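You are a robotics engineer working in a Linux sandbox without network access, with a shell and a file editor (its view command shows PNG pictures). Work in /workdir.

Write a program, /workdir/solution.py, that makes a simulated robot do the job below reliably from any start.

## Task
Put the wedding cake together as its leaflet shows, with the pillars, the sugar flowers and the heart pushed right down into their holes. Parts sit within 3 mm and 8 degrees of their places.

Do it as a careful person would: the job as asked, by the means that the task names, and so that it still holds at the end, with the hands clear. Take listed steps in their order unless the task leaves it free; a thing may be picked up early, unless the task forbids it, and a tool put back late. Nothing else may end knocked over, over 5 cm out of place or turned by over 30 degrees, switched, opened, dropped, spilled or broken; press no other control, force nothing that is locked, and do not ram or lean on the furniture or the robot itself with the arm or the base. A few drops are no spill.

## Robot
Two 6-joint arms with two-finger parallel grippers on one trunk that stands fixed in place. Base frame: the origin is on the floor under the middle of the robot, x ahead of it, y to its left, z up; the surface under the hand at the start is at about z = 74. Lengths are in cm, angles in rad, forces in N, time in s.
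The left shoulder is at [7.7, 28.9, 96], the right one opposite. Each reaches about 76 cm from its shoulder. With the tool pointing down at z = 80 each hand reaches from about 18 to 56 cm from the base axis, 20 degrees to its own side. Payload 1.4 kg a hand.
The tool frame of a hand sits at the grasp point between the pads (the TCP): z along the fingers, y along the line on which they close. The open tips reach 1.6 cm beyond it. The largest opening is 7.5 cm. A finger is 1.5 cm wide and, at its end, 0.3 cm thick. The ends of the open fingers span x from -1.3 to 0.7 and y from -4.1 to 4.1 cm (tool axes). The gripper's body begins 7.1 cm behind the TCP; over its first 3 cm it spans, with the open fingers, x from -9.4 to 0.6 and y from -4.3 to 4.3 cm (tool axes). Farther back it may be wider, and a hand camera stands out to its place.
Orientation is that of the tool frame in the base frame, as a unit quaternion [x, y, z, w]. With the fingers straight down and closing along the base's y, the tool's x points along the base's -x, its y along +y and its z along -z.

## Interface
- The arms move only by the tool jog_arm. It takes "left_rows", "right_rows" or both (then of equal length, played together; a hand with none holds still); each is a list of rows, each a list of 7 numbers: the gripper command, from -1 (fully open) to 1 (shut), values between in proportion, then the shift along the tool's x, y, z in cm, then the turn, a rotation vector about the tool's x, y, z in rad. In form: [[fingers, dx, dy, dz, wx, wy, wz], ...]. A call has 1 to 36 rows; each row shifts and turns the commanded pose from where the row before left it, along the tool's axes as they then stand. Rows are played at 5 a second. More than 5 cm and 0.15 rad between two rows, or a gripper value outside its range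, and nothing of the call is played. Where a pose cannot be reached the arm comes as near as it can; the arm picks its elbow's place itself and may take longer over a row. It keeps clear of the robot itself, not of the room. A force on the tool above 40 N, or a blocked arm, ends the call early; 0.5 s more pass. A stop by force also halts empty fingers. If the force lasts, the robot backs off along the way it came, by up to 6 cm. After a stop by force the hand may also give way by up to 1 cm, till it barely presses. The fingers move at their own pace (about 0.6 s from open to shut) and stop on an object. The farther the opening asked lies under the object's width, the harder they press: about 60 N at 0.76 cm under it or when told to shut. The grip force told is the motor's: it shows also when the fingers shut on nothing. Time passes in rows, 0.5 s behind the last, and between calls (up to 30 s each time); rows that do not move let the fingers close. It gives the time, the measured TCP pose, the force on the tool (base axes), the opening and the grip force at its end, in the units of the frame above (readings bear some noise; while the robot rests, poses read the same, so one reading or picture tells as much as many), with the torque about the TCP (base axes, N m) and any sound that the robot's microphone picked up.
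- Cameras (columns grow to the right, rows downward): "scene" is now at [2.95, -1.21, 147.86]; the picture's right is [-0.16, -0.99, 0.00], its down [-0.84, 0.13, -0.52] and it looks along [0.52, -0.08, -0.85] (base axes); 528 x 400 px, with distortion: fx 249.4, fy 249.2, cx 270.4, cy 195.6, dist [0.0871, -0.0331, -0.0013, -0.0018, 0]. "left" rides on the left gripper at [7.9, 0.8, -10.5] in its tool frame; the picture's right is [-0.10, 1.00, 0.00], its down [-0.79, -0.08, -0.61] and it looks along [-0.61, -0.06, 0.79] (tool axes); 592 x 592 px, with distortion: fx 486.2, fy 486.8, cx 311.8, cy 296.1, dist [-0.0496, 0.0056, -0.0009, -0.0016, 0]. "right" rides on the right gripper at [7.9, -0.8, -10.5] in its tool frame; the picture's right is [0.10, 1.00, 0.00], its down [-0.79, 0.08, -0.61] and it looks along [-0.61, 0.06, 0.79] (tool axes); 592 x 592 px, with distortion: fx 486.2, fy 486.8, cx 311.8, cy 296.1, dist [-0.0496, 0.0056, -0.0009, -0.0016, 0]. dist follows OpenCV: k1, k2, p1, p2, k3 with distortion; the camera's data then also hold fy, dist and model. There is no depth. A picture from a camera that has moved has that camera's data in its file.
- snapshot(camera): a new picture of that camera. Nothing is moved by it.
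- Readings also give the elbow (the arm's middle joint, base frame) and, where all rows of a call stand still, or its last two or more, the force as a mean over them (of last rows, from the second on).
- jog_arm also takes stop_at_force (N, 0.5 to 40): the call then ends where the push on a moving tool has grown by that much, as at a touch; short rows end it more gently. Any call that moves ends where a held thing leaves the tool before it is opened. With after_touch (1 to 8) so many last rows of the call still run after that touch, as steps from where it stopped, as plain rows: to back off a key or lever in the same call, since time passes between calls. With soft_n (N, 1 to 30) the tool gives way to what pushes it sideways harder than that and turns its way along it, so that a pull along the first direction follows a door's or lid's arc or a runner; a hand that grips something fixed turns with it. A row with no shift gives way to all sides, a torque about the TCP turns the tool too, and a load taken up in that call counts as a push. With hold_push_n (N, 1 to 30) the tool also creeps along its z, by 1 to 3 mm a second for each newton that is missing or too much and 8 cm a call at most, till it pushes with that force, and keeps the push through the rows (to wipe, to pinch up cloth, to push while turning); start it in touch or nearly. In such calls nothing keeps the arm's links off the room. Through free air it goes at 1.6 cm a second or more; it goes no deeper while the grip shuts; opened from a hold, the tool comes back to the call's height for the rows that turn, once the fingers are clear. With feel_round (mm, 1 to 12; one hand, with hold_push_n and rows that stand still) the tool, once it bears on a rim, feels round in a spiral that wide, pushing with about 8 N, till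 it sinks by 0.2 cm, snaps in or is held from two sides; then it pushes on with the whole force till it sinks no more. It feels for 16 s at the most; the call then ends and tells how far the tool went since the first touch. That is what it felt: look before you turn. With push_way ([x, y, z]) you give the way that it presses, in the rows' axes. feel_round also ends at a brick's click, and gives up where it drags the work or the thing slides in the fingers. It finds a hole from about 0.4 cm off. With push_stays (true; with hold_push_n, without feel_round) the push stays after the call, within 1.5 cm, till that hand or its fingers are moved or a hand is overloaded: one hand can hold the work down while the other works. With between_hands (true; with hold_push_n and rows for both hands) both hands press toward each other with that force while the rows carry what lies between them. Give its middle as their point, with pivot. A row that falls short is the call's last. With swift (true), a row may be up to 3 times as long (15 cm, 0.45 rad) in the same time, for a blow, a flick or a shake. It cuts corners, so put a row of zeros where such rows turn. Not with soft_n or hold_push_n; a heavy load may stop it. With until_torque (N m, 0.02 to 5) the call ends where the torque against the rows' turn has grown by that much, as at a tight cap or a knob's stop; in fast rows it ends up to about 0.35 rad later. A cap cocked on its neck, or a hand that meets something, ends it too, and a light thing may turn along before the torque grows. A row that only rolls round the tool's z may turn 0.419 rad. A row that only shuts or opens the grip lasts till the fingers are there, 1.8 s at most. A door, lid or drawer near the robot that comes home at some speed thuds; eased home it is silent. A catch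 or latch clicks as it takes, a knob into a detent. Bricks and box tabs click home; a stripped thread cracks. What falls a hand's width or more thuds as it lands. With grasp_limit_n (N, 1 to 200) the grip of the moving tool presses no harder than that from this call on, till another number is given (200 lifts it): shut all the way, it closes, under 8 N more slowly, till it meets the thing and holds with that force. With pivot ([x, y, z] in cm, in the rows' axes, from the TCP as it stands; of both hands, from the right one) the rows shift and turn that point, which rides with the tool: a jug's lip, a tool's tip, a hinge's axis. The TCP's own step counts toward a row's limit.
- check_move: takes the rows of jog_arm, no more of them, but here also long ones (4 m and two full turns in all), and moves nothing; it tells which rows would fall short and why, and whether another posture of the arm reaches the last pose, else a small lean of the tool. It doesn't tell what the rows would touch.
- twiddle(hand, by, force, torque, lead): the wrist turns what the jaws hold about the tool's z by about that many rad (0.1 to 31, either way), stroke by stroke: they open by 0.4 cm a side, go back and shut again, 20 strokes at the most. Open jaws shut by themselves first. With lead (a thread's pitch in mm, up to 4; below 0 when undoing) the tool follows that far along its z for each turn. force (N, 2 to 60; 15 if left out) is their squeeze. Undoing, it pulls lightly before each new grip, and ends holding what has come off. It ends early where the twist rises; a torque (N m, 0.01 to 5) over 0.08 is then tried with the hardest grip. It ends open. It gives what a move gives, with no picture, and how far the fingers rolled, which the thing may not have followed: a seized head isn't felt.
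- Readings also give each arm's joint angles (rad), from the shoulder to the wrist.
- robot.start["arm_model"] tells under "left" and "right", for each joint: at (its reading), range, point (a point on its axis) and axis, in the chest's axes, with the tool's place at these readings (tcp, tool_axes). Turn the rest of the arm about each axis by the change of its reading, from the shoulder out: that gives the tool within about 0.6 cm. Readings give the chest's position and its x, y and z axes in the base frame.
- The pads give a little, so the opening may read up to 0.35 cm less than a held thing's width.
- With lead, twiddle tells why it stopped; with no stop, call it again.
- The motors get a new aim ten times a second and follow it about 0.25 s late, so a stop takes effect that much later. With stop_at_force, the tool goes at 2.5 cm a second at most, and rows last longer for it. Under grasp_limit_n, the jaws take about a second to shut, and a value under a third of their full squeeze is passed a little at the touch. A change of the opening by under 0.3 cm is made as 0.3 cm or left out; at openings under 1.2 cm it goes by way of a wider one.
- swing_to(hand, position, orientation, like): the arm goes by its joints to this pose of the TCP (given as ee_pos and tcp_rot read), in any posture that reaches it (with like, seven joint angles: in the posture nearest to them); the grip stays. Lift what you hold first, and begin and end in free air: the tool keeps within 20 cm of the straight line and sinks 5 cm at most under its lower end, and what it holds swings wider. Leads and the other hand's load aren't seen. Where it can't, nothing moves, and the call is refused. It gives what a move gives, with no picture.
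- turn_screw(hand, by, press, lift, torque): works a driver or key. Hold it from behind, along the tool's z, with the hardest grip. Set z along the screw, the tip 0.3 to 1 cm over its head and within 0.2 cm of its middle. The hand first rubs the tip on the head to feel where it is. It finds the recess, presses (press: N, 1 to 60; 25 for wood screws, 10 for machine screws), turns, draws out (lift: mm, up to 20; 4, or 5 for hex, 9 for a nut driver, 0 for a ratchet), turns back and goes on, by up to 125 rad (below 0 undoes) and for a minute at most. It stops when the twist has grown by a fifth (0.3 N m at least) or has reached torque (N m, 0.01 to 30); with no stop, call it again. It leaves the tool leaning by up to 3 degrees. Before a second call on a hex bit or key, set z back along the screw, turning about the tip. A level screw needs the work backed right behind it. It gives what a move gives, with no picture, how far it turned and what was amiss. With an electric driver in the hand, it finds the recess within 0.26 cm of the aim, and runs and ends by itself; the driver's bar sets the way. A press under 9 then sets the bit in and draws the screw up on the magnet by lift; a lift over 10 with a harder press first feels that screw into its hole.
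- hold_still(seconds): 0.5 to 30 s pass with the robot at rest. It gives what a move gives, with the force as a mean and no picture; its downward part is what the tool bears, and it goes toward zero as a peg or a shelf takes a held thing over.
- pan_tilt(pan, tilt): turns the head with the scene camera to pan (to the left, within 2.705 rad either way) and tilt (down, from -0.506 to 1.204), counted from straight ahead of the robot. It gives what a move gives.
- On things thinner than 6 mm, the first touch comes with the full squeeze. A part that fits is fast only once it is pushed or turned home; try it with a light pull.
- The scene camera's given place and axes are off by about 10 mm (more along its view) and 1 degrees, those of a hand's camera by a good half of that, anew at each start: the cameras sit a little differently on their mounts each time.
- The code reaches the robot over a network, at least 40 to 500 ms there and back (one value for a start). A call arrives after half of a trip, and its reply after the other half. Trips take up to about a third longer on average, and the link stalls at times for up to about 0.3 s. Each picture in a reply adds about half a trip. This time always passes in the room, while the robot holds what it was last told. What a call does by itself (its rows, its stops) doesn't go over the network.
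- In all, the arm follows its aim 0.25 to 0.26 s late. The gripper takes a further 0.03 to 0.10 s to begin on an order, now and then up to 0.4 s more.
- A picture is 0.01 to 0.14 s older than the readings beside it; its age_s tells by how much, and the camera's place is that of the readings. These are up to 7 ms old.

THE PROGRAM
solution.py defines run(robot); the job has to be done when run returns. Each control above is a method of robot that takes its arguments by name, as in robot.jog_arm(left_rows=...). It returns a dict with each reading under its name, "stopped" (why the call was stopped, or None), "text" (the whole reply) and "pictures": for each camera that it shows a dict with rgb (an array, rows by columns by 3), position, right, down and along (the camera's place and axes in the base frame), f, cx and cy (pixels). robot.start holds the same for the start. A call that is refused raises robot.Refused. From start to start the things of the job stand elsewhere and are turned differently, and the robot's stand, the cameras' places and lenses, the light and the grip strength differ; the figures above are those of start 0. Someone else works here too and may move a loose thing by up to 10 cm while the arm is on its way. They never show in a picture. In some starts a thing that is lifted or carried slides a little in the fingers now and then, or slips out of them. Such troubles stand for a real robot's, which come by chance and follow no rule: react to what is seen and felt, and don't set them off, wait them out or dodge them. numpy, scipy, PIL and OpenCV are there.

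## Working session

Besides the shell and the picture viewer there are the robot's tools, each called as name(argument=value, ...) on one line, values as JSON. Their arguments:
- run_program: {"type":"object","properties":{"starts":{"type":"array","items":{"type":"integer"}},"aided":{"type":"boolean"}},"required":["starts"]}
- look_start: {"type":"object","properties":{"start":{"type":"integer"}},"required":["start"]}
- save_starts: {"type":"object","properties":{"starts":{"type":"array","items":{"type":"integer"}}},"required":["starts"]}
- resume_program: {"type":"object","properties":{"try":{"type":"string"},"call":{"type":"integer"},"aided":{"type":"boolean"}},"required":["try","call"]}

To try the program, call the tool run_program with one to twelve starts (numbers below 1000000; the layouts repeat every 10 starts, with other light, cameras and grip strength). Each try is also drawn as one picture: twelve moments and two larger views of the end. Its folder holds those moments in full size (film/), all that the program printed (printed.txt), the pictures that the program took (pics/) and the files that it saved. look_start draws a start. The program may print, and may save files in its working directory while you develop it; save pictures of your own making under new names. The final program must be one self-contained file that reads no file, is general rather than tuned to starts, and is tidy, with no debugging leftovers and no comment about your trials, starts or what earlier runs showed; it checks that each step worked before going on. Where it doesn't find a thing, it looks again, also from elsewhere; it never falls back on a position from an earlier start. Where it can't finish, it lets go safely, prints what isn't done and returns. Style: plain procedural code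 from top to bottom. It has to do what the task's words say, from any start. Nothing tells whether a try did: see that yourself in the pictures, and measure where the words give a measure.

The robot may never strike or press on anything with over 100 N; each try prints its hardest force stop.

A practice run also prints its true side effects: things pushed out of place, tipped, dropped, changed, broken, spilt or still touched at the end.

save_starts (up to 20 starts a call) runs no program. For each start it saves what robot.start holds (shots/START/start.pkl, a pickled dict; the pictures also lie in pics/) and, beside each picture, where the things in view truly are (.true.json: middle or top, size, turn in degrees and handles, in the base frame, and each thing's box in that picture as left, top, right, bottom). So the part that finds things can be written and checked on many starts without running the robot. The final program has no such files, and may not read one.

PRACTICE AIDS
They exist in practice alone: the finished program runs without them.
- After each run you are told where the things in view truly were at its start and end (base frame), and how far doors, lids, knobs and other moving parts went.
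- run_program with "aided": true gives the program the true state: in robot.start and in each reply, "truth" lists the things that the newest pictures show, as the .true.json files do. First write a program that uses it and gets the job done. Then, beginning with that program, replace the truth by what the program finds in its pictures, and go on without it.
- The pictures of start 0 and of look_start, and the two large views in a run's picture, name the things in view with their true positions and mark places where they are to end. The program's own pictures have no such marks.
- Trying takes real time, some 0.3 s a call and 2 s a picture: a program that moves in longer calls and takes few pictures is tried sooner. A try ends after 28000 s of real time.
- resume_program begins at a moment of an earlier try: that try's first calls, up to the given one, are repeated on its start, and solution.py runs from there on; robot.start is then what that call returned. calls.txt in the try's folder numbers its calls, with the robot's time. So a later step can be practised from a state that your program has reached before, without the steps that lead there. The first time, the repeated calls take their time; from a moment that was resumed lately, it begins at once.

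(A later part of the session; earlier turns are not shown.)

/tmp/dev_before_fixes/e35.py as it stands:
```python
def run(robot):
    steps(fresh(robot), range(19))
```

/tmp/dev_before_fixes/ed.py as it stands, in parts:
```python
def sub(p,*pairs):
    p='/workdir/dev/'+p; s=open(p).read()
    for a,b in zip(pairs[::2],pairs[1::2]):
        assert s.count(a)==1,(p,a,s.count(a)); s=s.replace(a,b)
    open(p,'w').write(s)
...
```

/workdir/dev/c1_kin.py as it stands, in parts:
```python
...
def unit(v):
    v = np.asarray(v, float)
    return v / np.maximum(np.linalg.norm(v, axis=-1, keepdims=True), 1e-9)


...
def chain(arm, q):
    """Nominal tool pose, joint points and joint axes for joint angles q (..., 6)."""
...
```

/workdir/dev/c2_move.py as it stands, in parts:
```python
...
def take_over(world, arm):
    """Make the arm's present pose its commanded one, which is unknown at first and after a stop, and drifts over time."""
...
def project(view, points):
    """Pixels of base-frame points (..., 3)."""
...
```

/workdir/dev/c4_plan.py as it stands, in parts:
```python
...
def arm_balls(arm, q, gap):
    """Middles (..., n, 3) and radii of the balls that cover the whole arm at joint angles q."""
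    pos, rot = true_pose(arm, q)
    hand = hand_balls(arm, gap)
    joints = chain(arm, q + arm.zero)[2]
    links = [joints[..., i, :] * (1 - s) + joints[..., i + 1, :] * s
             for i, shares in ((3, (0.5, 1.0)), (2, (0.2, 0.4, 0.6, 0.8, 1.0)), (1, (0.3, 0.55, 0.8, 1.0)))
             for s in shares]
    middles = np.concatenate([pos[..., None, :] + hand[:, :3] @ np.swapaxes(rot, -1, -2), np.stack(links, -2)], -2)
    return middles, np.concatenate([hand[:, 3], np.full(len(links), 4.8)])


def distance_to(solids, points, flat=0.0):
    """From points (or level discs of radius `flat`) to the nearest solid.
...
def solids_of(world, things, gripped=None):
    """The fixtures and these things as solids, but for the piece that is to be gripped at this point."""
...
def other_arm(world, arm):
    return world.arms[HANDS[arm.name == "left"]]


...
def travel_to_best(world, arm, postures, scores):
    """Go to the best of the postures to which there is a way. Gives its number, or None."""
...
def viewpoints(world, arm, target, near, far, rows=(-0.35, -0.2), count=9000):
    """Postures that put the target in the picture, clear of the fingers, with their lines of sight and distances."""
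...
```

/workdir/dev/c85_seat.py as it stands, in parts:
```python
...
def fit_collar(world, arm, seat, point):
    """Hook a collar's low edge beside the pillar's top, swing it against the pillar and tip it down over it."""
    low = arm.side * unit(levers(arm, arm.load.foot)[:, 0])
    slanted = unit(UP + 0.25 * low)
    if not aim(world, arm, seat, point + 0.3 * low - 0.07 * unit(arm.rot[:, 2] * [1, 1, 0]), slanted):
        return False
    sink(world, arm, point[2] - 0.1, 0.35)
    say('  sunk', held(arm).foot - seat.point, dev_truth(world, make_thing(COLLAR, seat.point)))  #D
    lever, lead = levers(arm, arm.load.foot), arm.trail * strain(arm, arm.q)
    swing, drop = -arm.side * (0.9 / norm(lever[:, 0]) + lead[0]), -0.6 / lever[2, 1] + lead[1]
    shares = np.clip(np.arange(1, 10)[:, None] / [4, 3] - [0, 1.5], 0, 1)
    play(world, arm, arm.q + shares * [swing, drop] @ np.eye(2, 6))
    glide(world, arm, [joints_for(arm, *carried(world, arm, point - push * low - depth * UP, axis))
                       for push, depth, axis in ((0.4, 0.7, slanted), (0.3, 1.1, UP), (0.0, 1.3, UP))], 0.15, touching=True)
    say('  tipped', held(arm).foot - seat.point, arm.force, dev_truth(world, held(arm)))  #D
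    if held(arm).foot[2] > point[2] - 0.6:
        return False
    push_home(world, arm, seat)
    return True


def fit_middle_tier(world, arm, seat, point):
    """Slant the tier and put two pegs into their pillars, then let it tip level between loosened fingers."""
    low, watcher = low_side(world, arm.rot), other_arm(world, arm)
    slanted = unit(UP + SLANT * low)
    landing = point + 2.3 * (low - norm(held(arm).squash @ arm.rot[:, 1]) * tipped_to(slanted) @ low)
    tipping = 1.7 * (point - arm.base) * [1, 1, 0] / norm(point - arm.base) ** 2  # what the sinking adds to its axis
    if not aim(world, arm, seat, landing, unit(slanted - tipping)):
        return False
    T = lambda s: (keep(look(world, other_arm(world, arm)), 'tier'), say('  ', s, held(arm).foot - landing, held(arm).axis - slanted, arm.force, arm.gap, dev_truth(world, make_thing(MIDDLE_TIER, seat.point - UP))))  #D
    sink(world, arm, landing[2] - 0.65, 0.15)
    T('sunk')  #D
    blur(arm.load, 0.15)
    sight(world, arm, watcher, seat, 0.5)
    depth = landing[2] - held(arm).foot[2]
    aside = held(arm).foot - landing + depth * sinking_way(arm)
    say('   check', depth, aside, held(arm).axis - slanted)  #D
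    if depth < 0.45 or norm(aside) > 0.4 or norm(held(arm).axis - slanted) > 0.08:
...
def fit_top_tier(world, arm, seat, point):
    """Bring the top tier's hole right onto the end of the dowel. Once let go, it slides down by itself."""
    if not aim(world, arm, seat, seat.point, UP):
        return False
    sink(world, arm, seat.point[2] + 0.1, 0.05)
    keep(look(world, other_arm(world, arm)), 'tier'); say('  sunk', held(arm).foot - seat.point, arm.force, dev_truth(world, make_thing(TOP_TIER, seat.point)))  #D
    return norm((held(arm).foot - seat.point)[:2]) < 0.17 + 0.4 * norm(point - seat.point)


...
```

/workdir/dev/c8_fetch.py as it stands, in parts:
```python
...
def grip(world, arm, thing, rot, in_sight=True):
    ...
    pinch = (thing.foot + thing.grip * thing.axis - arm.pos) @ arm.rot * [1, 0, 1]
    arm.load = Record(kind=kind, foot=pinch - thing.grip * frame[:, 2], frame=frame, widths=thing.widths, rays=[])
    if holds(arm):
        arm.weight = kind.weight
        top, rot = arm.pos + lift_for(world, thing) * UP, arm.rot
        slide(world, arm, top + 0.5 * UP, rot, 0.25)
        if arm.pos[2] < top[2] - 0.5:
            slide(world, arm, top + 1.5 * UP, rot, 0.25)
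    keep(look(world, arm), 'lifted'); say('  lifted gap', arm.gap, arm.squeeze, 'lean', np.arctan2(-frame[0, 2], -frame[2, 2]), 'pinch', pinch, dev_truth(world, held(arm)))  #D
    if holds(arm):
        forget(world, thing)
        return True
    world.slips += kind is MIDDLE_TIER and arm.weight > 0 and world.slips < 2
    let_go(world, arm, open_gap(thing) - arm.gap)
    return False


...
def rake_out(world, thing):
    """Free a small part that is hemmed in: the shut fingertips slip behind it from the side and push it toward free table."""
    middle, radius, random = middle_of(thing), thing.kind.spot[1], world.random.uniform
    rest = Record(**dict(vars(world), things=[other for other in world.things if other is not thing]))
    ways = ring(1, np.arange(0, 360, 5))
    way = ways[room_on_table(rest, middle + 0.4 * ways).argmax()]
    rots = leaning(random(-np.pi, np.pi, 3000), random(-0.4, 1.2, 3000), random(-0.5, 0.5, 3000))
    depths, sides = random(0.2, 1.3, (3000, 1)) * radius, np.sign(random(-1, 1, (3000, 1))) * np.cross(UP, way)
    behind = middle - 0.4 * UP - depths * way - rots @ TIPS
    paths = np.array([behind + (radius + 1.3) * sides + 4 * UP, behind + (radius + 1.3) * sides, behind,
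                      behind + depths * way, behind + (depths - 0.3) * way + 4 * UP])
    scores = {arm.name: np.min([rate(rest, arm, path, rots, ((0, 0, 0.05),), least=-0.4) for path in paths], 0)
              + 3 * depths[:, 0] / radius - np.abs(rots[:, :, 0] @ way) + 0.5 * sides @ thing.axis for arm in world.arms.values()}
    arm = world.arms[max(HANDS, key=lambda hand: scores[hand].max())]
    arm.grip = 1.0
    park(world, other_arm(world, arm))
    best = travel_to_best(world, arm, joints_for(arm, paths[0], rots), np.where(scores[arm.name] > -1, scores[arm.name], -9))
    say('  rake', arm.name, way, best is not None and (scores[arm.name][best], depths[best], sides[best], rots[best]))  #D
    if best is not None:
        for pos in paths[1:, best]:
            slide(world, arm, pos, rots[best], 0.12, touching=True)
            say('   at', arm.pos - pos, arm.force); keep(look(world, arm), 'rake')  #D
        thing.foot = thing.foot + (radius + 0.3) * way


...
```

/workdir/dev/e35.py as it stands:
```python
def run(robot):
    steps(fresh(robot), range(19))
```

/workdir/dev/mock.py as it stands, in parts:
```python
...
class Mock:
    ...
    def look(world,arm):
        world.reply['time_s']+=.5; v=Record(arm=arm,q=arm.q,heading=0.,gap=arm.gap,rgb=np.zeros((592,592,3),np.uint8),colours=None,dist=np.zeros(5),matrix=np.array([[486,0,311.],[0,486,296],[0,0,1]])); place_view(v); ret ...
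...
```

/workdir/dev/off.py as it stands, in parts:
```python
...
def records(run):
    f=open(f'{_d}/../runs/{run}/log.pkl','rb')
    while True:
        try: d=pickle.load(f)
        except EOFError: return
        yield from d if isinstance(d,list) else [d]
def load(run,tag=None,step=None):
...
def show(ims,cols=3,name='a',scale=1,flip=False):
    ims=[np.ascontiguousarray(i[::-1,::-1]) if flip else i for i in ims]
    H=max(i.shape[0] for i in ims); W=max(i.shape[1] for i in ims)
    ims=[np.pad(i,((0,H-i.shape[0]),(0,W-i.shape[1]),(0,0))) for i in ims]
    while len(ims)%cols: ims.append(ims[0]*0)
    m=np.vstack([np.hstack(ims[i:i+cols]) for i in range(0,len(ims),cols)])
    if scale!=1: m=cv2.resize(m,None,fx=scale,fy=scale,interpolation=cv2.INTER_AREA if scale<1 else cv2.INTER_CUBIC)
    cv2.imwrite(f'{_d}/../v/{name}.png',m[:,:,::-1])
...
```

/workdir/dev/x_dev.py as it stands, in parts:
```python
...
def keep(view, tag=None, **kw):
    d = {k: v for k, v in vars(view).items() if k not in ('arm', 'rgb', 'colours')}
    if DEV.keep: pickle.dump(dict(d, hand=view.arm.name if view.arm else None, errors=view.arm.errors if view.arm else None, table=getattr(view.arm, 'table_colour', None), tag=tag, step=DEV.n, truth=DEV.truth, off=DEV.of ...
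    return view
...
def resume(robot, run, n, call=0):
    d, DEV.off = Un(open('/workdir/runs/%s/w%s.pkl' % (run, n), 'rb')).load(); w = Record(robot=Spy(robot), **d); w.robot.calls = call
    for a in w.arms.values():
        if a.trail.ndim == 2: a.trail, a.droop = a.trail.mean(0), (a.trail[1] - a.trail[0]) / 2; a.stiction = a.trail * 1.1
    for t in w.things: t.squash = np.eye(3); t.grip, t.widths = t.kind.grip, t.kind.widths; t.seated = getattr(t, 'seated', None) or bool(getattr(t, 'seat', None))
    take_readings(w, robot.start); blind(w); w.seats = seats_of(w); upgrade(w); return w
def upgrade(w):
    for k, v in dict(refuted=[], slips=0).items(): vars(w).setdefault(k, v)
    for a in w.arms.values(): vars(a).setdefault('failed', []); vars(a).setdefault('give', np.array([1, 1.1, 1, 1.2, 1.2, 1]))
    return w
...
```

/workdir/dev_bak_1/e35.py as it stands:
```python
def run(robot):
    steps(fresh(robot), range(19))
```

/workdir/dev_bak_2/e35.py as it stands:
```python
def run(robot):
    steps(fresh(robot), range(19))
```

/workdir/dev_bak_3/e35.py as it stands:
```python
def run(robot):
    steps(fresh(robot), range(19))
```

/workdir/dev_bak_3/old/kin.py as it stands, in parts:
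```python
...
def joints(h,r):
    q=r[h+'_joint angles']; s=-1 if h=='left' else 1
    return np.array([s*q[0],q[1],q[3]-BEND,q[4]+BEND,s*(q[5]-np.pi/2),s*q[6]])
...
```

View /workdir/v/a.png

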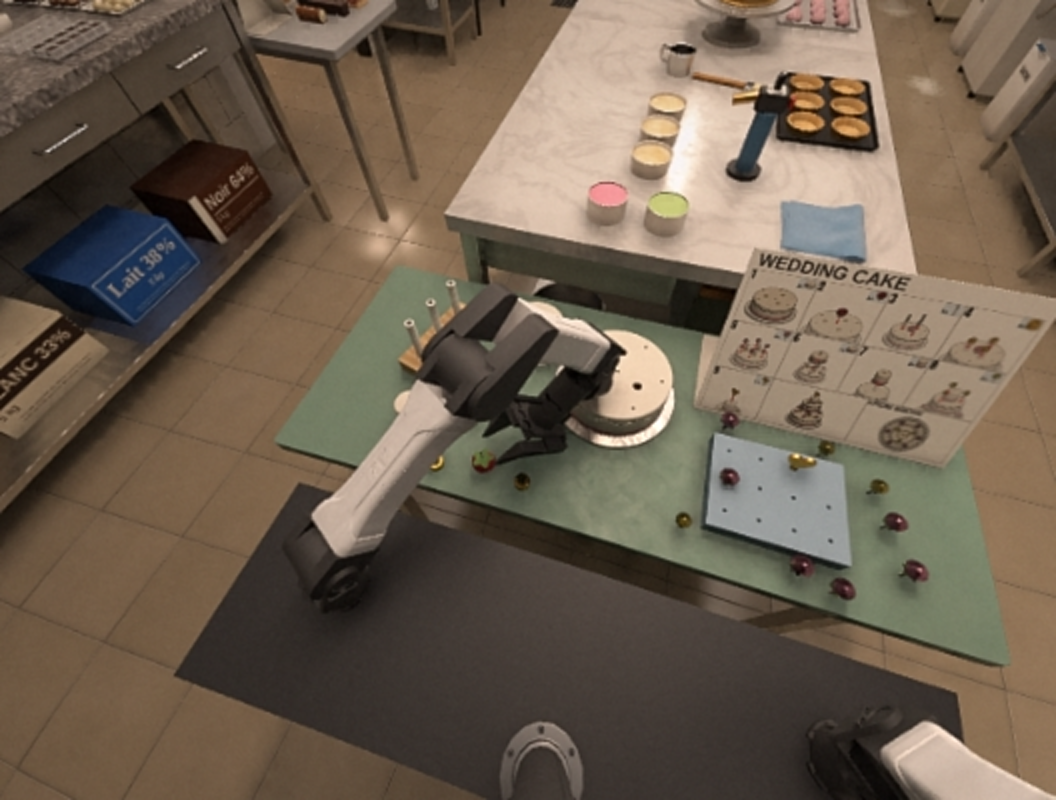

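```bash
cd /workdir; dev/o <<'E'
r='072_start98'
w=Record(**Un(open('runs/'+r+'/w1.pkl','rb')).load()[0]); upgrade(w)
V=load(r,'last',0)
v=V[3]; a=w.arms['left']
print(v.pos, v.tool_rot, w.cake)
m,rad=arm_balls(a,v.q,6)
d=distance_to(solids_of(w,w.things),m)-rad
for i in range(len(m)-27,len(m)): print(m[i],rad[i],d[i].round(1))
import glob
# how often were such postures used
Q=[]
for r in sorted(glob.glob('runs/07[12]*'))+sorted(glob.glob('runs/06[56]*')):
    for d in records(r[5:]):
        if d.get('tag') in('last','sight','inspect') and 'q' in d: Q.append((*d['q'],d['tag']=='last'))
Q=np.array(Q); print(len(Q))
H=Q[Q[:,3]>1.55]; print(len(H)); print(H[np.argsort(-H[:,3])][:40])
E
sed -n 15,60p dev/c1_kin.py
```

```text
[33.44 19.91 92.19] [[-0.51  0.76 -0.41]
 [ 0.59  0.65  0.48]
 [ 0.63  0.   -0.78]] [52.14  2.67  0.03]
[41.99 15.36 83.28] 1.9 4.5
[34.21 11.2  84.82] 1.9 8.4
[36.33 13.03 84.83] 1.9 7.5
[38.59 14.99 84.84] 1.9 6.9
[40.71 16.83 84.85] 1.9 6.8
[32.93 12.67 86.39] 1.9 9.2
[35.05 14.5  86.4 ] 1.9 9.8
[37.32 16.46 86.41] 1.9 9.3
[39.43 18.3  86.41] 1.9 9.2
[39.63 11.5  86.4 ] 3.4 3.4
[41.06  9.84 89.12] 3.6 4.1
[42.49  8.17 91.85] 3.6 6.1
[37.12 14.38 89.47] 1.3 10.4
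[35.84 15.85 91.04] 1.3 12.9
[34.57 17.32 92.61] 1.3 15.3
[33.34 19.95 94.09] 2.2 14.8
[43.29  8.19 92.98] 4.8 6.0
[41.36  9.32 90.03] 4.8 3.5
[ 30.72  15.54 107.11] 4.8 16.3
[ 34.34  13.42 104.31] 4.8 17.2
[ 37.97  11.3  101.52] 4.8 15.6
[41.59  9.18 98.72] 4.8 11.9
[45.22  7.06 95.92] 4.8 7.6
[ 13.53  25.59 100.18] 4.8 -2.6
[ 18.37  22.76 103.65] 4.8 3.2
[ 23.22  19.93 107.13] 4.8 9.6
[ 27.09  17.66 109.91] 4.8 14.8
6440
379
[[-0.41  1.12  0.5   1.72 -0.28 -1.95  1.  ]
 [ 0.42  0.57  0.8   1.71 -0.5  -1.43  0.  ]
 [ 0.42  0.59  0.8   1.71 -0.5  -1.43  0.  ]
 [ 0.29  1.25  0.37  1.7  -0.09  0.99  1.  ]
 [ 0.42  0.57  0.8   1.7  -0.51 -1.43  0.  ]
 [ 0.05  1.23  0.41  1.7  -0.01  0.72  1.  ]
 [ 0.19  0.73  1.02  1.69  0.28  1.97  0.  ]
 [ 0.3   0.81  0.78  1.69  0.3   1.07  0.  ]
 [-0.57  0.95  0.83  1.69 -0.14  1.7   0.  ]
 [ 0.51  0.6   1.14  1.69  0.08 -1.8   0.  ]
 [-0.4   0.96  0.72  1.69  0.03 -1.85  0.  ]
 [-0.33  0.8   1.08  1.69  0.16 -1.63  0.  ]
 [-0.05  0.8   0.89  1.69 -0.24 -1.85  0.  ]
 [-0.56  0.76  0.85  1.69 -0.16 -1.82  0.  ]
 [-1.02  0.98  0.73  1.69  0.29  1.57  0.  ]
 [ 0.1   0.61  0.99  1.69  0.66  1.83  0.  ]
 [-0.09  0.94  0.62  1.69  0.23  1.62  0.  ]
 [ 0.14  0.92  0.74  1.68  0.24 -1.7   0.  ]
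 [ 0.23  0.72  1.36  1.68  0.23 -1.94  0.  ]
 [ 0.36  0.9   0.49  1.68 -0.38  1.6   0.  ]
 [-0.27  0.83  1.07  1.68 -0.04  1.81  0.  ]
 [-0.25  1.17  0.43  1.68  0.43  1.13  1.  ]
 [ 0.02  0.91  0.56  1.68 -0.13  1.96  0.  ]
 [-0.46  0.68  0.97  1.68  0.65  1.63  0.  ]
 [-0.46  0.68  0.97  1.68  0.65  1.63  0.  ]
 [-0.46  0.68  0.97  1.68  0.65  1.63  0.  ]
 [ 0.3   0.7   0.62  1.68 -0.69 -1.41  0.  ]
 [-0.4   0.96  1.03  1.68  0.06 -0.02  1.  ]
 [ 0.42  0.55  0.81  1.68 -0.49 -1.43  0.  ]
 [-0.07  0.58  1.15  1.68 -0.22  1.94  0.  ]
 [ 0.33  0.94  0.86  1.68  0.32 -1.44  0.  ]
 [-0.54  1.05  1.07  1.68 -0.17  0.22  1.  ]
 [-0.09  1.01  0.64  1.68  0.23  1.46  0.  ]
 [-0.21  0.92  0.88  1.68  0.02 -1.83  0.  ]
 [ 0.26  0.88  0.24  1.67 -0.75 -1.88  0.  ]
 [ 0.42  0.56  0.83  1.67 -0.49 -1.45  0.  ]
 [ 0.26  0.88  0.24  1.67 -0.75 -1.88  0.  ]
 [-0.04  0.95  0.9   1.67  0.18 -1.78  0.  ]
 [ 0.33  0.74  0.92  1.67 -0.6  -1.63  0.  ]
 [ 0.33  0.74  0.92  1.67 -0.6  -1.63  0.  ]]

# The arm: shoulder offset, upper arm, forearm, wrist link, and the TCP as seen from the wrist.
SHOULDER, UPPER_ARM, FOREARM, WRIST = 2.0, 26.4, 25.225, 7.4
TOOL = np.array([4.4, 0.0, 16.63])
ELBOW_BEND = 0.2402
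JOINT_LOW = np.array([-2.4, -1.535, 0.0, -1.296, -1.536, -2.059])
JOINT_HIGH = np.array([2.4, 2.059, 2.814, 1.776, 1.536, 2.059])
STIFFNESS = np.array([80.0, 80.0, 80.0, 10.0, 10.0, 10.0])
FRICTION = np.array([0.006, 0.021, 0.012, 0.014, 0.013, 0.012])  # how far a joint trails its command
DROOP = np.array([0, 0, 0.005, 0, 0, 0])  # and how far it hangs below it
FINGERTIP = np.array([0.48, 3.97, 1.6])

# The errors that calibration finds for each arm: name, count and expected size.
ERRORS = (("cam_shift", [0.7] * 3), ("cam_turn", [0.01] * 3), ("zero", [0.006, 0.008, 0.007, 0.045, 0.03, 0.045]),
          ("sag", [1e-6, 0.003, 0.004, 0.006, 0.006, 1e-6]), ("play", [0.001] * 6),
          ("base_shift", [0.25] * 3), ("base_turn", [0.004] * 2))
ERROR_SIZE = np.concatenate([size for _, size in ERRORS])
USUAL_PLAY = np.array([0.0024, 0.0014, 0.0006, 0.0009, 0.001, 0.002])


def unit(v):
    v = np.asarray(v, float)
    return v / np.maximum(np.linalg.norm(v, axis=-1, keepdims=True), 1e-9)


def norm(v):
    return np.linalg.norm(v, axis=-1)


def turn(axis, angle):
    """Rotation matrices about the x (0), y (1) or z (2) axis."""
    angle = np.asarray(angle, float)
    i, j = (axis + 1) % 3, (axis + 2) % 3
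    m = np.zeros(angle.shape + (3, 3))
    m[..., axis, axis] = 1
    m[..., i, i] = m[..., j, j] = np.cos(angle)
    m[..., j, i] = np.sin(angle)
    m[..., i, j] = -m[..., j, i]
    return m


def rotation(vector):
    return Rotation.from_rotvec(vector).as_matrix()


def rotvec(matrix):
```

```bash
cd /workdir; cat > dev/e70.py <<'E'
def run(robot):
    w = resume(robot, '072_start98', 1, 340)
    arm = w.arms['right']; take_over(w, arm)
    target = np.array([43., 8, 86])
    q, rays, distances = viewpoints(w, arm, target, 25, 40)
    for want in ([0.7, 0.7, -0.1], [0.2, 0.95, -0.2], [0.95, 0.2, -0.2]):
        best = travel_to_best(w, arm, q, 5 * rays @ unit(want) - 3)
        if best is not None: keep(look(w, arm), 'side', left=w.arms['left'].q)
E
./mk dev/e70.py; grep -n "def viewpoints" -A22 dev/c*_*.py
```

```text
dev/c4_plan.py:175:def viewpoints(world, arm, target, near, far, rows=(-0.35, -0.2), count=9000):
dev/c4_plan.py-176-    """Postures that put the target in the picture, clear of the fingers, with their lines of sight and distances."""
dev/c4_plan.py-177-    random = world.random.uniform
dev/c4_plan.py-178-    facing = np.arctan2(*(target - arm.base)[1::-1])
dev/c4_plan.py-179-    rots = leaning(facing + random(-2.4, 2.4, count), random(-0.5, 1.6, count), random(-1.8, 1.8, count))
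dev/c4_plan.py-180-    rays = apply(rots @ arm.cam_rot, unit(random([-0.1, rows[0], 1], [0.1, rows[1], 1], (count, 3))))
dev/c4_plan.py-181-    distances = random(near, far, count)
dev/c4_plan.py-182-    q = joints_for(arm, target - rays * distances[:, None] - rots @ arm.cam_pos, rots)
dev/c4_plan.py-183-    good = np.flatnonzero((joint_room(q) > 0.08) & (rays[:, 2] < 0))[:1500]
dev/c4_plan.py-184-    good = good[clearance(world, arm, q[good]) > 1.8]
dev/c4_plan.py-185-    return q[good], rays[good], distances[good]
dev/c4_plan.py-186-
dev/c4_plan.py-187-
dev/c4_plan.py-188-def open_view(world, arm, target, rays, without=None):
dev/c4_plan.py-189-    """How widely the lines of sight to the target pass everything else, the other arm too."""
dev/c4_plan.py-190-    back = np.array([1.0, 1.6, 2.3, 3, 4, 5, 6, 7, 8.5, 10, 12, 14, 17, 20])
dev/c4_plan.py-191-    points = target - rays[:, None] * back[:, None]
dev/c4_plan.py-192-    other = other_arm(world, arm)
dev/c4_plan.py-193-    middles, radii = arm_balls(other, other.q, other.gap)
dev/c4_plan.py-194-    solids = solids_of(world, [thing for thing in world.things if thing is not without])
dev/c4_plan.py-195-    return np.minimum(distance_to(solids, points), (norm(points[:, :, None] - middles) - radii).min(-1)).min(-1)
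```

resume_program(try="072_start98", call=340)

```text
start 98: the program ran to its end; ended at 703 s after 7 calls; force stops 0; side effects: none; picture: runs/074_start98/film.png
truly, at the start (base frame, cm): bottom cake tier middle [45.5, 0.0, 78.1], turned -90.0 degrees; middle cake tier middle [60.3, 20.8, 78.7], turned 1.0 degrees; top cake tier middle [36.4, 37.5, 76.6], turned -75.0 degrees; cake pillar middle [48.1, 41.0, 80.7], turned -106.0 degrees; pillar collar middle [29.3, 13.7, 74.8], turned -113.0 degrees; cake pillar middle [53.8, 39.4, 80.7], turned -106.0 degrees; pillar collar middle [38.2, 27.0, 74.8], turned 25.0 degrees; cake pillar middle [59.6, 37.7, 80.7], turned -106.0 degrees; pillar collar middle [28.3, 29.6, 74.8], turned -126.0 degrees; sugar rose middle [39.1, -19.7, 77.0], turned 34.0 degrees; sugar rose middle [50.6, -19.4, 76.2], turned 98.0 degrees; sugar rose middle [26.8, -36.4, 76.2], turned 91.0 degrees; sugar rose middle [32.6, -46.6, 76.2], turned -152.0 degrees; sugar rose middle [39.4, -44.8, 76.2], turned 169.0 degrees; sugar rose middle [28.3, -31.0, 76.2], turned -180.0 degrees; sugar rosebud middle [49.8, -35.4, 76.0], turned -69.0 degrees
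truly, at the end (base frame, cm): bottom cake tier middle [52.1, 2.3, 78.1], turned -89.0 degrees; middle cake tier middle [60.3, 20.8, 78.7], turned 1.0 degrees; top cake tier middle [36.4, 37.5, 76.6], turned -75.0 degrees; cake pillar middle [48.1, 41.0, 80.7], turned -106.0 degrees; pillar collar middle [29.3, 13.7, 74.8], turned -113.0 degrees; cake pillar middle [53.8, 39.4, 80.7], turned -106.0 degrees; pillar collar middle [38.2, 27.0, 74.8], turned 25.0 degrees; cake pillar middle [59.6, 37.7, 80.7], turned -106.0 degrees; pillar collar middle [28.3, 29.6, 74.8], turned -126.0 degrees; sugar rose middle [39.1, -19.7, 77.0], turned 34.0 degrees; sugar rose middle [50.6, -19.4, 76.2], turned 98.0 degrees; sugar rose middle [32.6, -46.6, 76.2], turned -152.0 degrees; sugar rose middle [39.4, -44.8, 76.2], turned 169.0 degrees; sugar rosebud middle [49.8, -35.4, 76.0], turned -69.0 degrees; sugar rosebud middle [45.0, -43.2, 76.0], turned 175.0 degrees; large sugar rose middle [30.8, 21.4, 76.6], turned -88.0 degrees
```

```bash
cd /workdir; cat runs/074_start98/log.txt | cut -c1-300; dev/o <<'E'
w=Record(**Un(open('runs/072_start98/w1.pkl','rb')).load()[0]); upgrade(w)
V=load('074_start98','side'); ims=[]
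for v in V:
    im=v.rgb.copy(); m,rad=arm_balls(w.arms['left'],v.left,6)
    for p,r in list(zip(m,rad))[-18:-4]:
        d=(p-v.pos)@v.rot[:,2]
        if d>3: cv2.circle(im,tuple(np.int32(project(v,p))),int(r*486/d),(0,255,0),1)
    ims.append(np.uint8(255*(im/255)**.6))
show(ims,3,scale=.8,flip=True)
E
```

```text
cat: runs/074_start98/log.txt: No such file or directory
```

View /workdir/v/a.png

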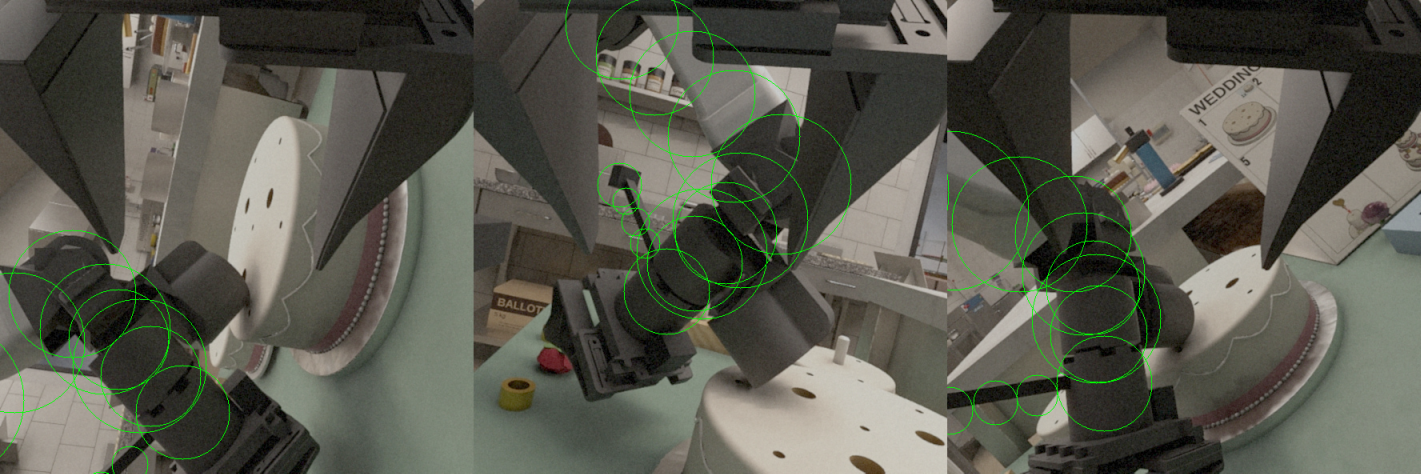

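```bash
cd /workdir; dev/o <<'E'
w=Record(**Un(open('runs/072_start98/w1.pkl','rb')).load()[0]); upgrade(w)
V=load('074_start98','side'); ims=[]
a=w.arms['left']
for v in V:
    im=v.rgb.copy(); _,_,J,A=chain(a,v.left+a.zero); print(J[4],A[4],A[3])
    for s,r in ((0,.3),(2,.3),(4,.3),(6,.3),(8,.3),(10,.3),(4.5,3.7),(7,3.7)):
        p=J[4]+s*A[4]*-np.sign(A[4][2])
        d=(p-v.pos)@v.rot[:,2]
        if d>3: cv2.circle(im,tuple(np.int32(project(v,p))),int(r*486/d),(0,255,0),1)
    ims.append(np.uint8(255*(im/255)**.6))
show(ims,3,scale=.8,flip=True)
E
```

```text
[41.07  9.49 89.98] [-0.69  0.4   0.6 ] [0.5  0.86 0.  ]
[41.08  9.49 89.97] [-0.69  0.4   0.6 ] [0.5  0.86 0.  ]
[41.09  9.49 89.96] [-0.69  0.4   0.6 ] [0.5  0.86 0.  ]
```

View /workdir/v/a.png

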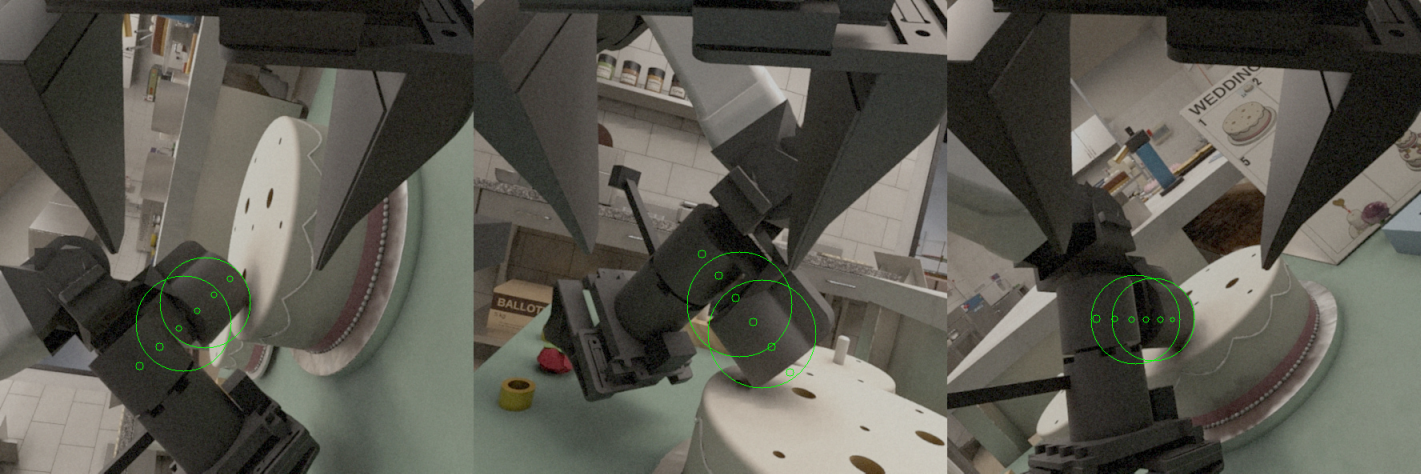

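```bash
cd /workdir; python3 - <<'E'
exec(open('/workdir/dev/ed.py').read())
sub('c4_plan.py','''    joints = chain(arm, q + arm.zero)[2]
''','''    joints, axes = chain(arm, q + arm.zero)[2:]
    wrist_motor = joints[..., 4, :] - 6.5 * axes[..., 4, :]
''','''np.stack(links, -2)], -2)
    return middles, np.concatenate([hand[:, 3], np.full(len(links), 4.8)])''','''
                              np.stack([wrist_motor, *links], -2)], -2)
    return middles, np.concatenate([hand[:, 3], [4.2], np.full(len(links), 4.8)])''')
sub('c4_plan.py','np.swapaxes(rot, -1, -2), \n','np.swapaxes(rot, -1, -2),\n')
sub('c85_seat.py',"T = lambda s: (keep(look(world, other_arm(world, arm)), 'tier'), say(","T = lambda s: (say(")
sub('c85_seat.py',"    keep(look(world, other_arm(world, arm)), 'tier'); say('  sunk'","    say('  sunk'")
sub('c8_fetch.py',"keep(look(world, arm), 'lifted'); ","","; keep(look(world, arm), 'rake')","")
E
sed -n 20,34p dev/c4_plan.py; cat dev/mk10.py | head -60; (timeout 500 python3 dev/mk10.py 0 1 2 3 4 > /tmp/m1.txt 2>&1 &) ; timeout 500 python3 dev/mk10.py 5 6 7 8 9 > /tmp/m2.txt 2>&1; sleep 5; tail -n 12 /tmp/m1.txt /tmp/m2.txt | cut -c1-400
```

```text
def arm_balls(arm, q, gap):
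    """Middles (..., n, 3) and radii of the balls that cover the whole arm at joint angles q."""
    pos, rot = true_pose(arm, q)
    hand = hand_balls(arm, gap)
    joints, axes = chain(arm, q + arm.zero)[2:]
    wrist_motor = joints[..., 4, :] - 6.5 * axes[..., 4, :]
    links = [joints[..., i, :] * (1 - s) + joints[..., i + 1, :] * s
             for i, shares in ((3, (0.5, 1.0)), (2, (0.2, 0.4, 0.6, 0.8, 1.0)), (1, (0.3, 0.55, 0.8, 1.0)))
             for s in shares]
    middles = np.concatenate([pos[..., None, :] + hand[:, :3] @ np.swapaxes(rot, -1, -2),
                              np.stack([wrist_motor, *links], -2)], -2)
    return middles, np.concatenate([hand[:, 3], [4.2], np.full(len(links), 4.8)])


import sys,subprocess
from concurrent.futures import ThreadPoolExecutor
code='''
exec(open('dev/mock.py').read())
import io,time
w=mock(layout(%d)); DEV.f=io.StringIO(); r=[]
for n in range(19):
    DEV.n=n; k=len(DEV.f.getvalue())
    try: ok=place(w,n)
    except Exception as e:
        import traceback; ok=False; print(traceback.format_exc()[-400:],file=DEV.f)
    L=DEV.f.getvalue()[k:]; P=[l.split() for l in L.split('\\n') if l.startswith('  plan')]
    r.append('%%d%%s%%s'%%(n,''.join(p[3].replace('eft','').replace('ight','') for p in P),'' if ok else '!FAIL')+'('+','.join(p[1][:3] for p in P)+')')
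    if not ok: break
open('v/mock%d.log','w').write(DEV.f.getvalue())
print(%d,' '.join(r),'t',int(w.reply['time_s']),'cpu',int(time.process_time()))
'''
def go(i): 
    p=subprocess.run(['dev/o'],input=code%(i,i,i),text=True,capture_output=True,cwd='/workdir',env=dict(__import__('os').environ,OMP_NUM_THREADS='1',OPENBLAS_NUM_THREADS='1')); return p.stdout+p.stderr[-300:]
for o in ThreadPoolExecutor(5).map(go,map(int,sys.argv[1:]) if sys.argv[1:] else range(10)): print(o.strip())
==> /tmp/m1.txt <==
1 0r1l(2.4,4.0) 1l(4.2) 2l(4.3) 3l(4.3) 4l(3.8) 5l(3.6) 6r(3.7) 7l(3.8) 8r(3.8) 9l(1.6) 10r1r(2.9,3.0) 11r2sr(2.8,3.2) 12r2sl(2.7,3.4) 13l(9.1) 14l(4.3) 15l(2.9) 16r(2.3) 17l(3.4) 18r(3.9) t 1394 cpu 72
/workdir/dev/c7_aim.py:119: RuntimeWarning: invalid value encountered in scalar divide
  DEV.swag = (np.degrees(np.angle(wave) / 12), float(scores.max() / np.median(scores)))  #D
2 0r(4.3) 1l(4.0) 2l(4.3) 3l(4.1) 4r(3.8) 5l(3.8) 6r(3.7) 7l(3.8) 8r(3.8) 9r(3.8) 10r(3.6) 11r1r(5.1,3.7) 12r1l(3.8,3.6) 13l(9.0) 14l(4.2) 15ll(3.0,1.5) 16r(2.9) 17r(3.6) 18r(4.2) t 1329 cpu 66
/workdir/dev/c7_aim.py:119: RuntimeWarning: invalid value encountered in scalar divide
  DEV.swag = (np.degrees(np.angle(wave) / 12), float(scores.max() / np.median(scores)))  #D
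3 0r(2.4) 1l(3.9) 2l(4.3) 3l(4.1) 4r(3.7) 5l(3.6) 6l(3.4) 7r(3.8) 8r(3.8) 9r(3.8) 10r(3.5) 11r(3.3) 12r1l(3.7,3.5) 13l(9.0) 14r(4.2) 15l(2.9) 16r(2.9) 17r(2.8) 18r(4.2) t 1254 cpu 61
/workdir/dev/c7_aim.py:119: RuntimeWarning: invalid value encountered in scalar divide
  DEV.swag = (np.degrees(np.angle(wave) / 12), float(scores.max() / np.median(scores)))  #D
4 0r(2.8) 1l(3.3) 2l(4.2) 3l(4.0) 4l(2.6) 5l(3.6) 6l(3.2) 7l(3.4) 8r(3.4) 9r(2.3) 10r1r(3.9,3.5) 11r1r(3.7,3.3) 12r2r(2.8,3.3) 13l(8.8) 14r(4.0) 15l1l(5.1,2.4) 16r1r(5.1,2.6) 17r2sl(2.9,3.3) 18r1r(5.1,2.5) t 1509 cpu 68
/workdir/dev/c7_aim.py:119: RuntimeWarning: invalid value encountered in scalar divide
  DEV.swag = (np.degrees(np.angle(wave) / 12), float(scores.max() / np.median(scores)))  #D

==> /tmp/m2.txt <==
6 0l(2.7) 1l(4.2) 2l(4.3) 3l(4.3) 4l(3.6) 5l(3.7) 6l(3.5) 7l(3.8) 8l(3.4) 9r(3.2) 10r(3.1) 11r(2.3) 12r1l(5.0,3.5) 13l(9.1) 14l(4.3) 15l(2.8) 16r(2.7) 17r(3.4) 18r(3.6) t 1276 cpu 59
/workdir/dev/c7_aim.py:119: RuntimeWarning: invalid value encountered in scalar divide
  DEV.swag = (np.degrees(np.angle(wave) / 12), float(scores.max() / np.median(scores)))  #D
7 0r(4.3) 1l(3.5) 2l(4.1) 3l(3.8) 4r(3.6) 5r(3.6) 6l(3.2) 7r(3.8) 8r(3.9) 9r(3.8) 10r(3.8) 11r(3.8) 12r2r(2.2,3.6) 13l(8.8) 14r(4.3) 15l1l(5.1,2.8) 16r1r(5.1,2.7) 17r(3.6) 18r(4.1) t 1328 cpu 67
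/workdir/dev/c7_aim.py:119: RuntimeWarning: invalid value encountered in scalar divide
  DEV.swag = (np.degrees(np.angle(wave) / 12), float(scores.max() / np.median(scores)))  #D
8 0r1l(4.7,4.1) 1l(4.1) 2l(4.3) 3l(4.2) 4r(3.6) 5l(3.7) 6l(3.5) 7r(3.6) 8r(3.8) 9r(3.8) 10r(3.8) 11r(3.6) 12r(2.4) 13l(9.1) 14l(4.3) 15l(3.0) 16r(2.9) 17r(3.6) 18r(4.1) t 1283 cpu 57
/workdir/dev/c7_aim.py:119: RuntimeWarning: invalid value encountered in scalar divide
  DEV.swag = (np.degrees(np.angle(wave) / 12), float(scores.max() / np.median(scores)))  #D
9 0r(4.3) 1l(4.1) 2l(4.3) 3l(4.1) 4r(3.6) 5l(3.7) 6l(3.5) 7l(3.9) 8r(3.9) 9r(3.8) 10r(3.7) 11r(3.7) 12r1l(2.9,3.6) 13l(9.0) 14l(4.2) 15l(2.8) 16r(3.0) 17r1r(4.3,3.2) 18r(4.1) t 1316 cpu 69
/workdir/dev/c7_aim.py:119: RuntimeWarning: invalid value encountered in scalar divide
  DEV.swag = (np.degrees(np.angle(wave) / 12), float(scores.max() / np.median(scores)))  #D
```

```bash
cd /workdir; grep -h "^[0-9] " /tmp/m1.txt /tmp/m2.txt | grep -c FAIL; grep -h "^[05] " /tmp/m1.txt /tmp/m2.txt; ./mk dev/e35.py
```

```text
0
0 0r2r(3.6,3.9) 1l(3.3) 2l(4.2) 3l(4.0) 4r(3.4) 5l(3.5) 6r(3.6) 7r(2.9) 8r(3.5) 9r1l(4.6,3.6) 10r1r(4.0,3.3) 11r1l(2.9,3.4) 12l1l(2.7,3.6) 13l(8.8) 14l(4.0) 15l1l(5.1,2.8) 16r1r(5.1,2.6) 17r(2.8) 18r(4.0) t 1515 cpu 72
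5 0r1r(4.3,3.6) 1r(4.1) 2l(4.3) 3l(4.1) 4l(3.6) 5l(3.0) 6l1r(3.7,3.7) 7r(3.8) 8r(3.6) 9r(2.4) 10r1r(5.1,3.2) 11r1r(5.1,3.2) 12r1l(3.8,3.2) 13l(9.1) 14r(4.3) 15r(3.0) 16r(3.3) 17r(3.5) 18l(3.9) t 1451 cpu 90
```

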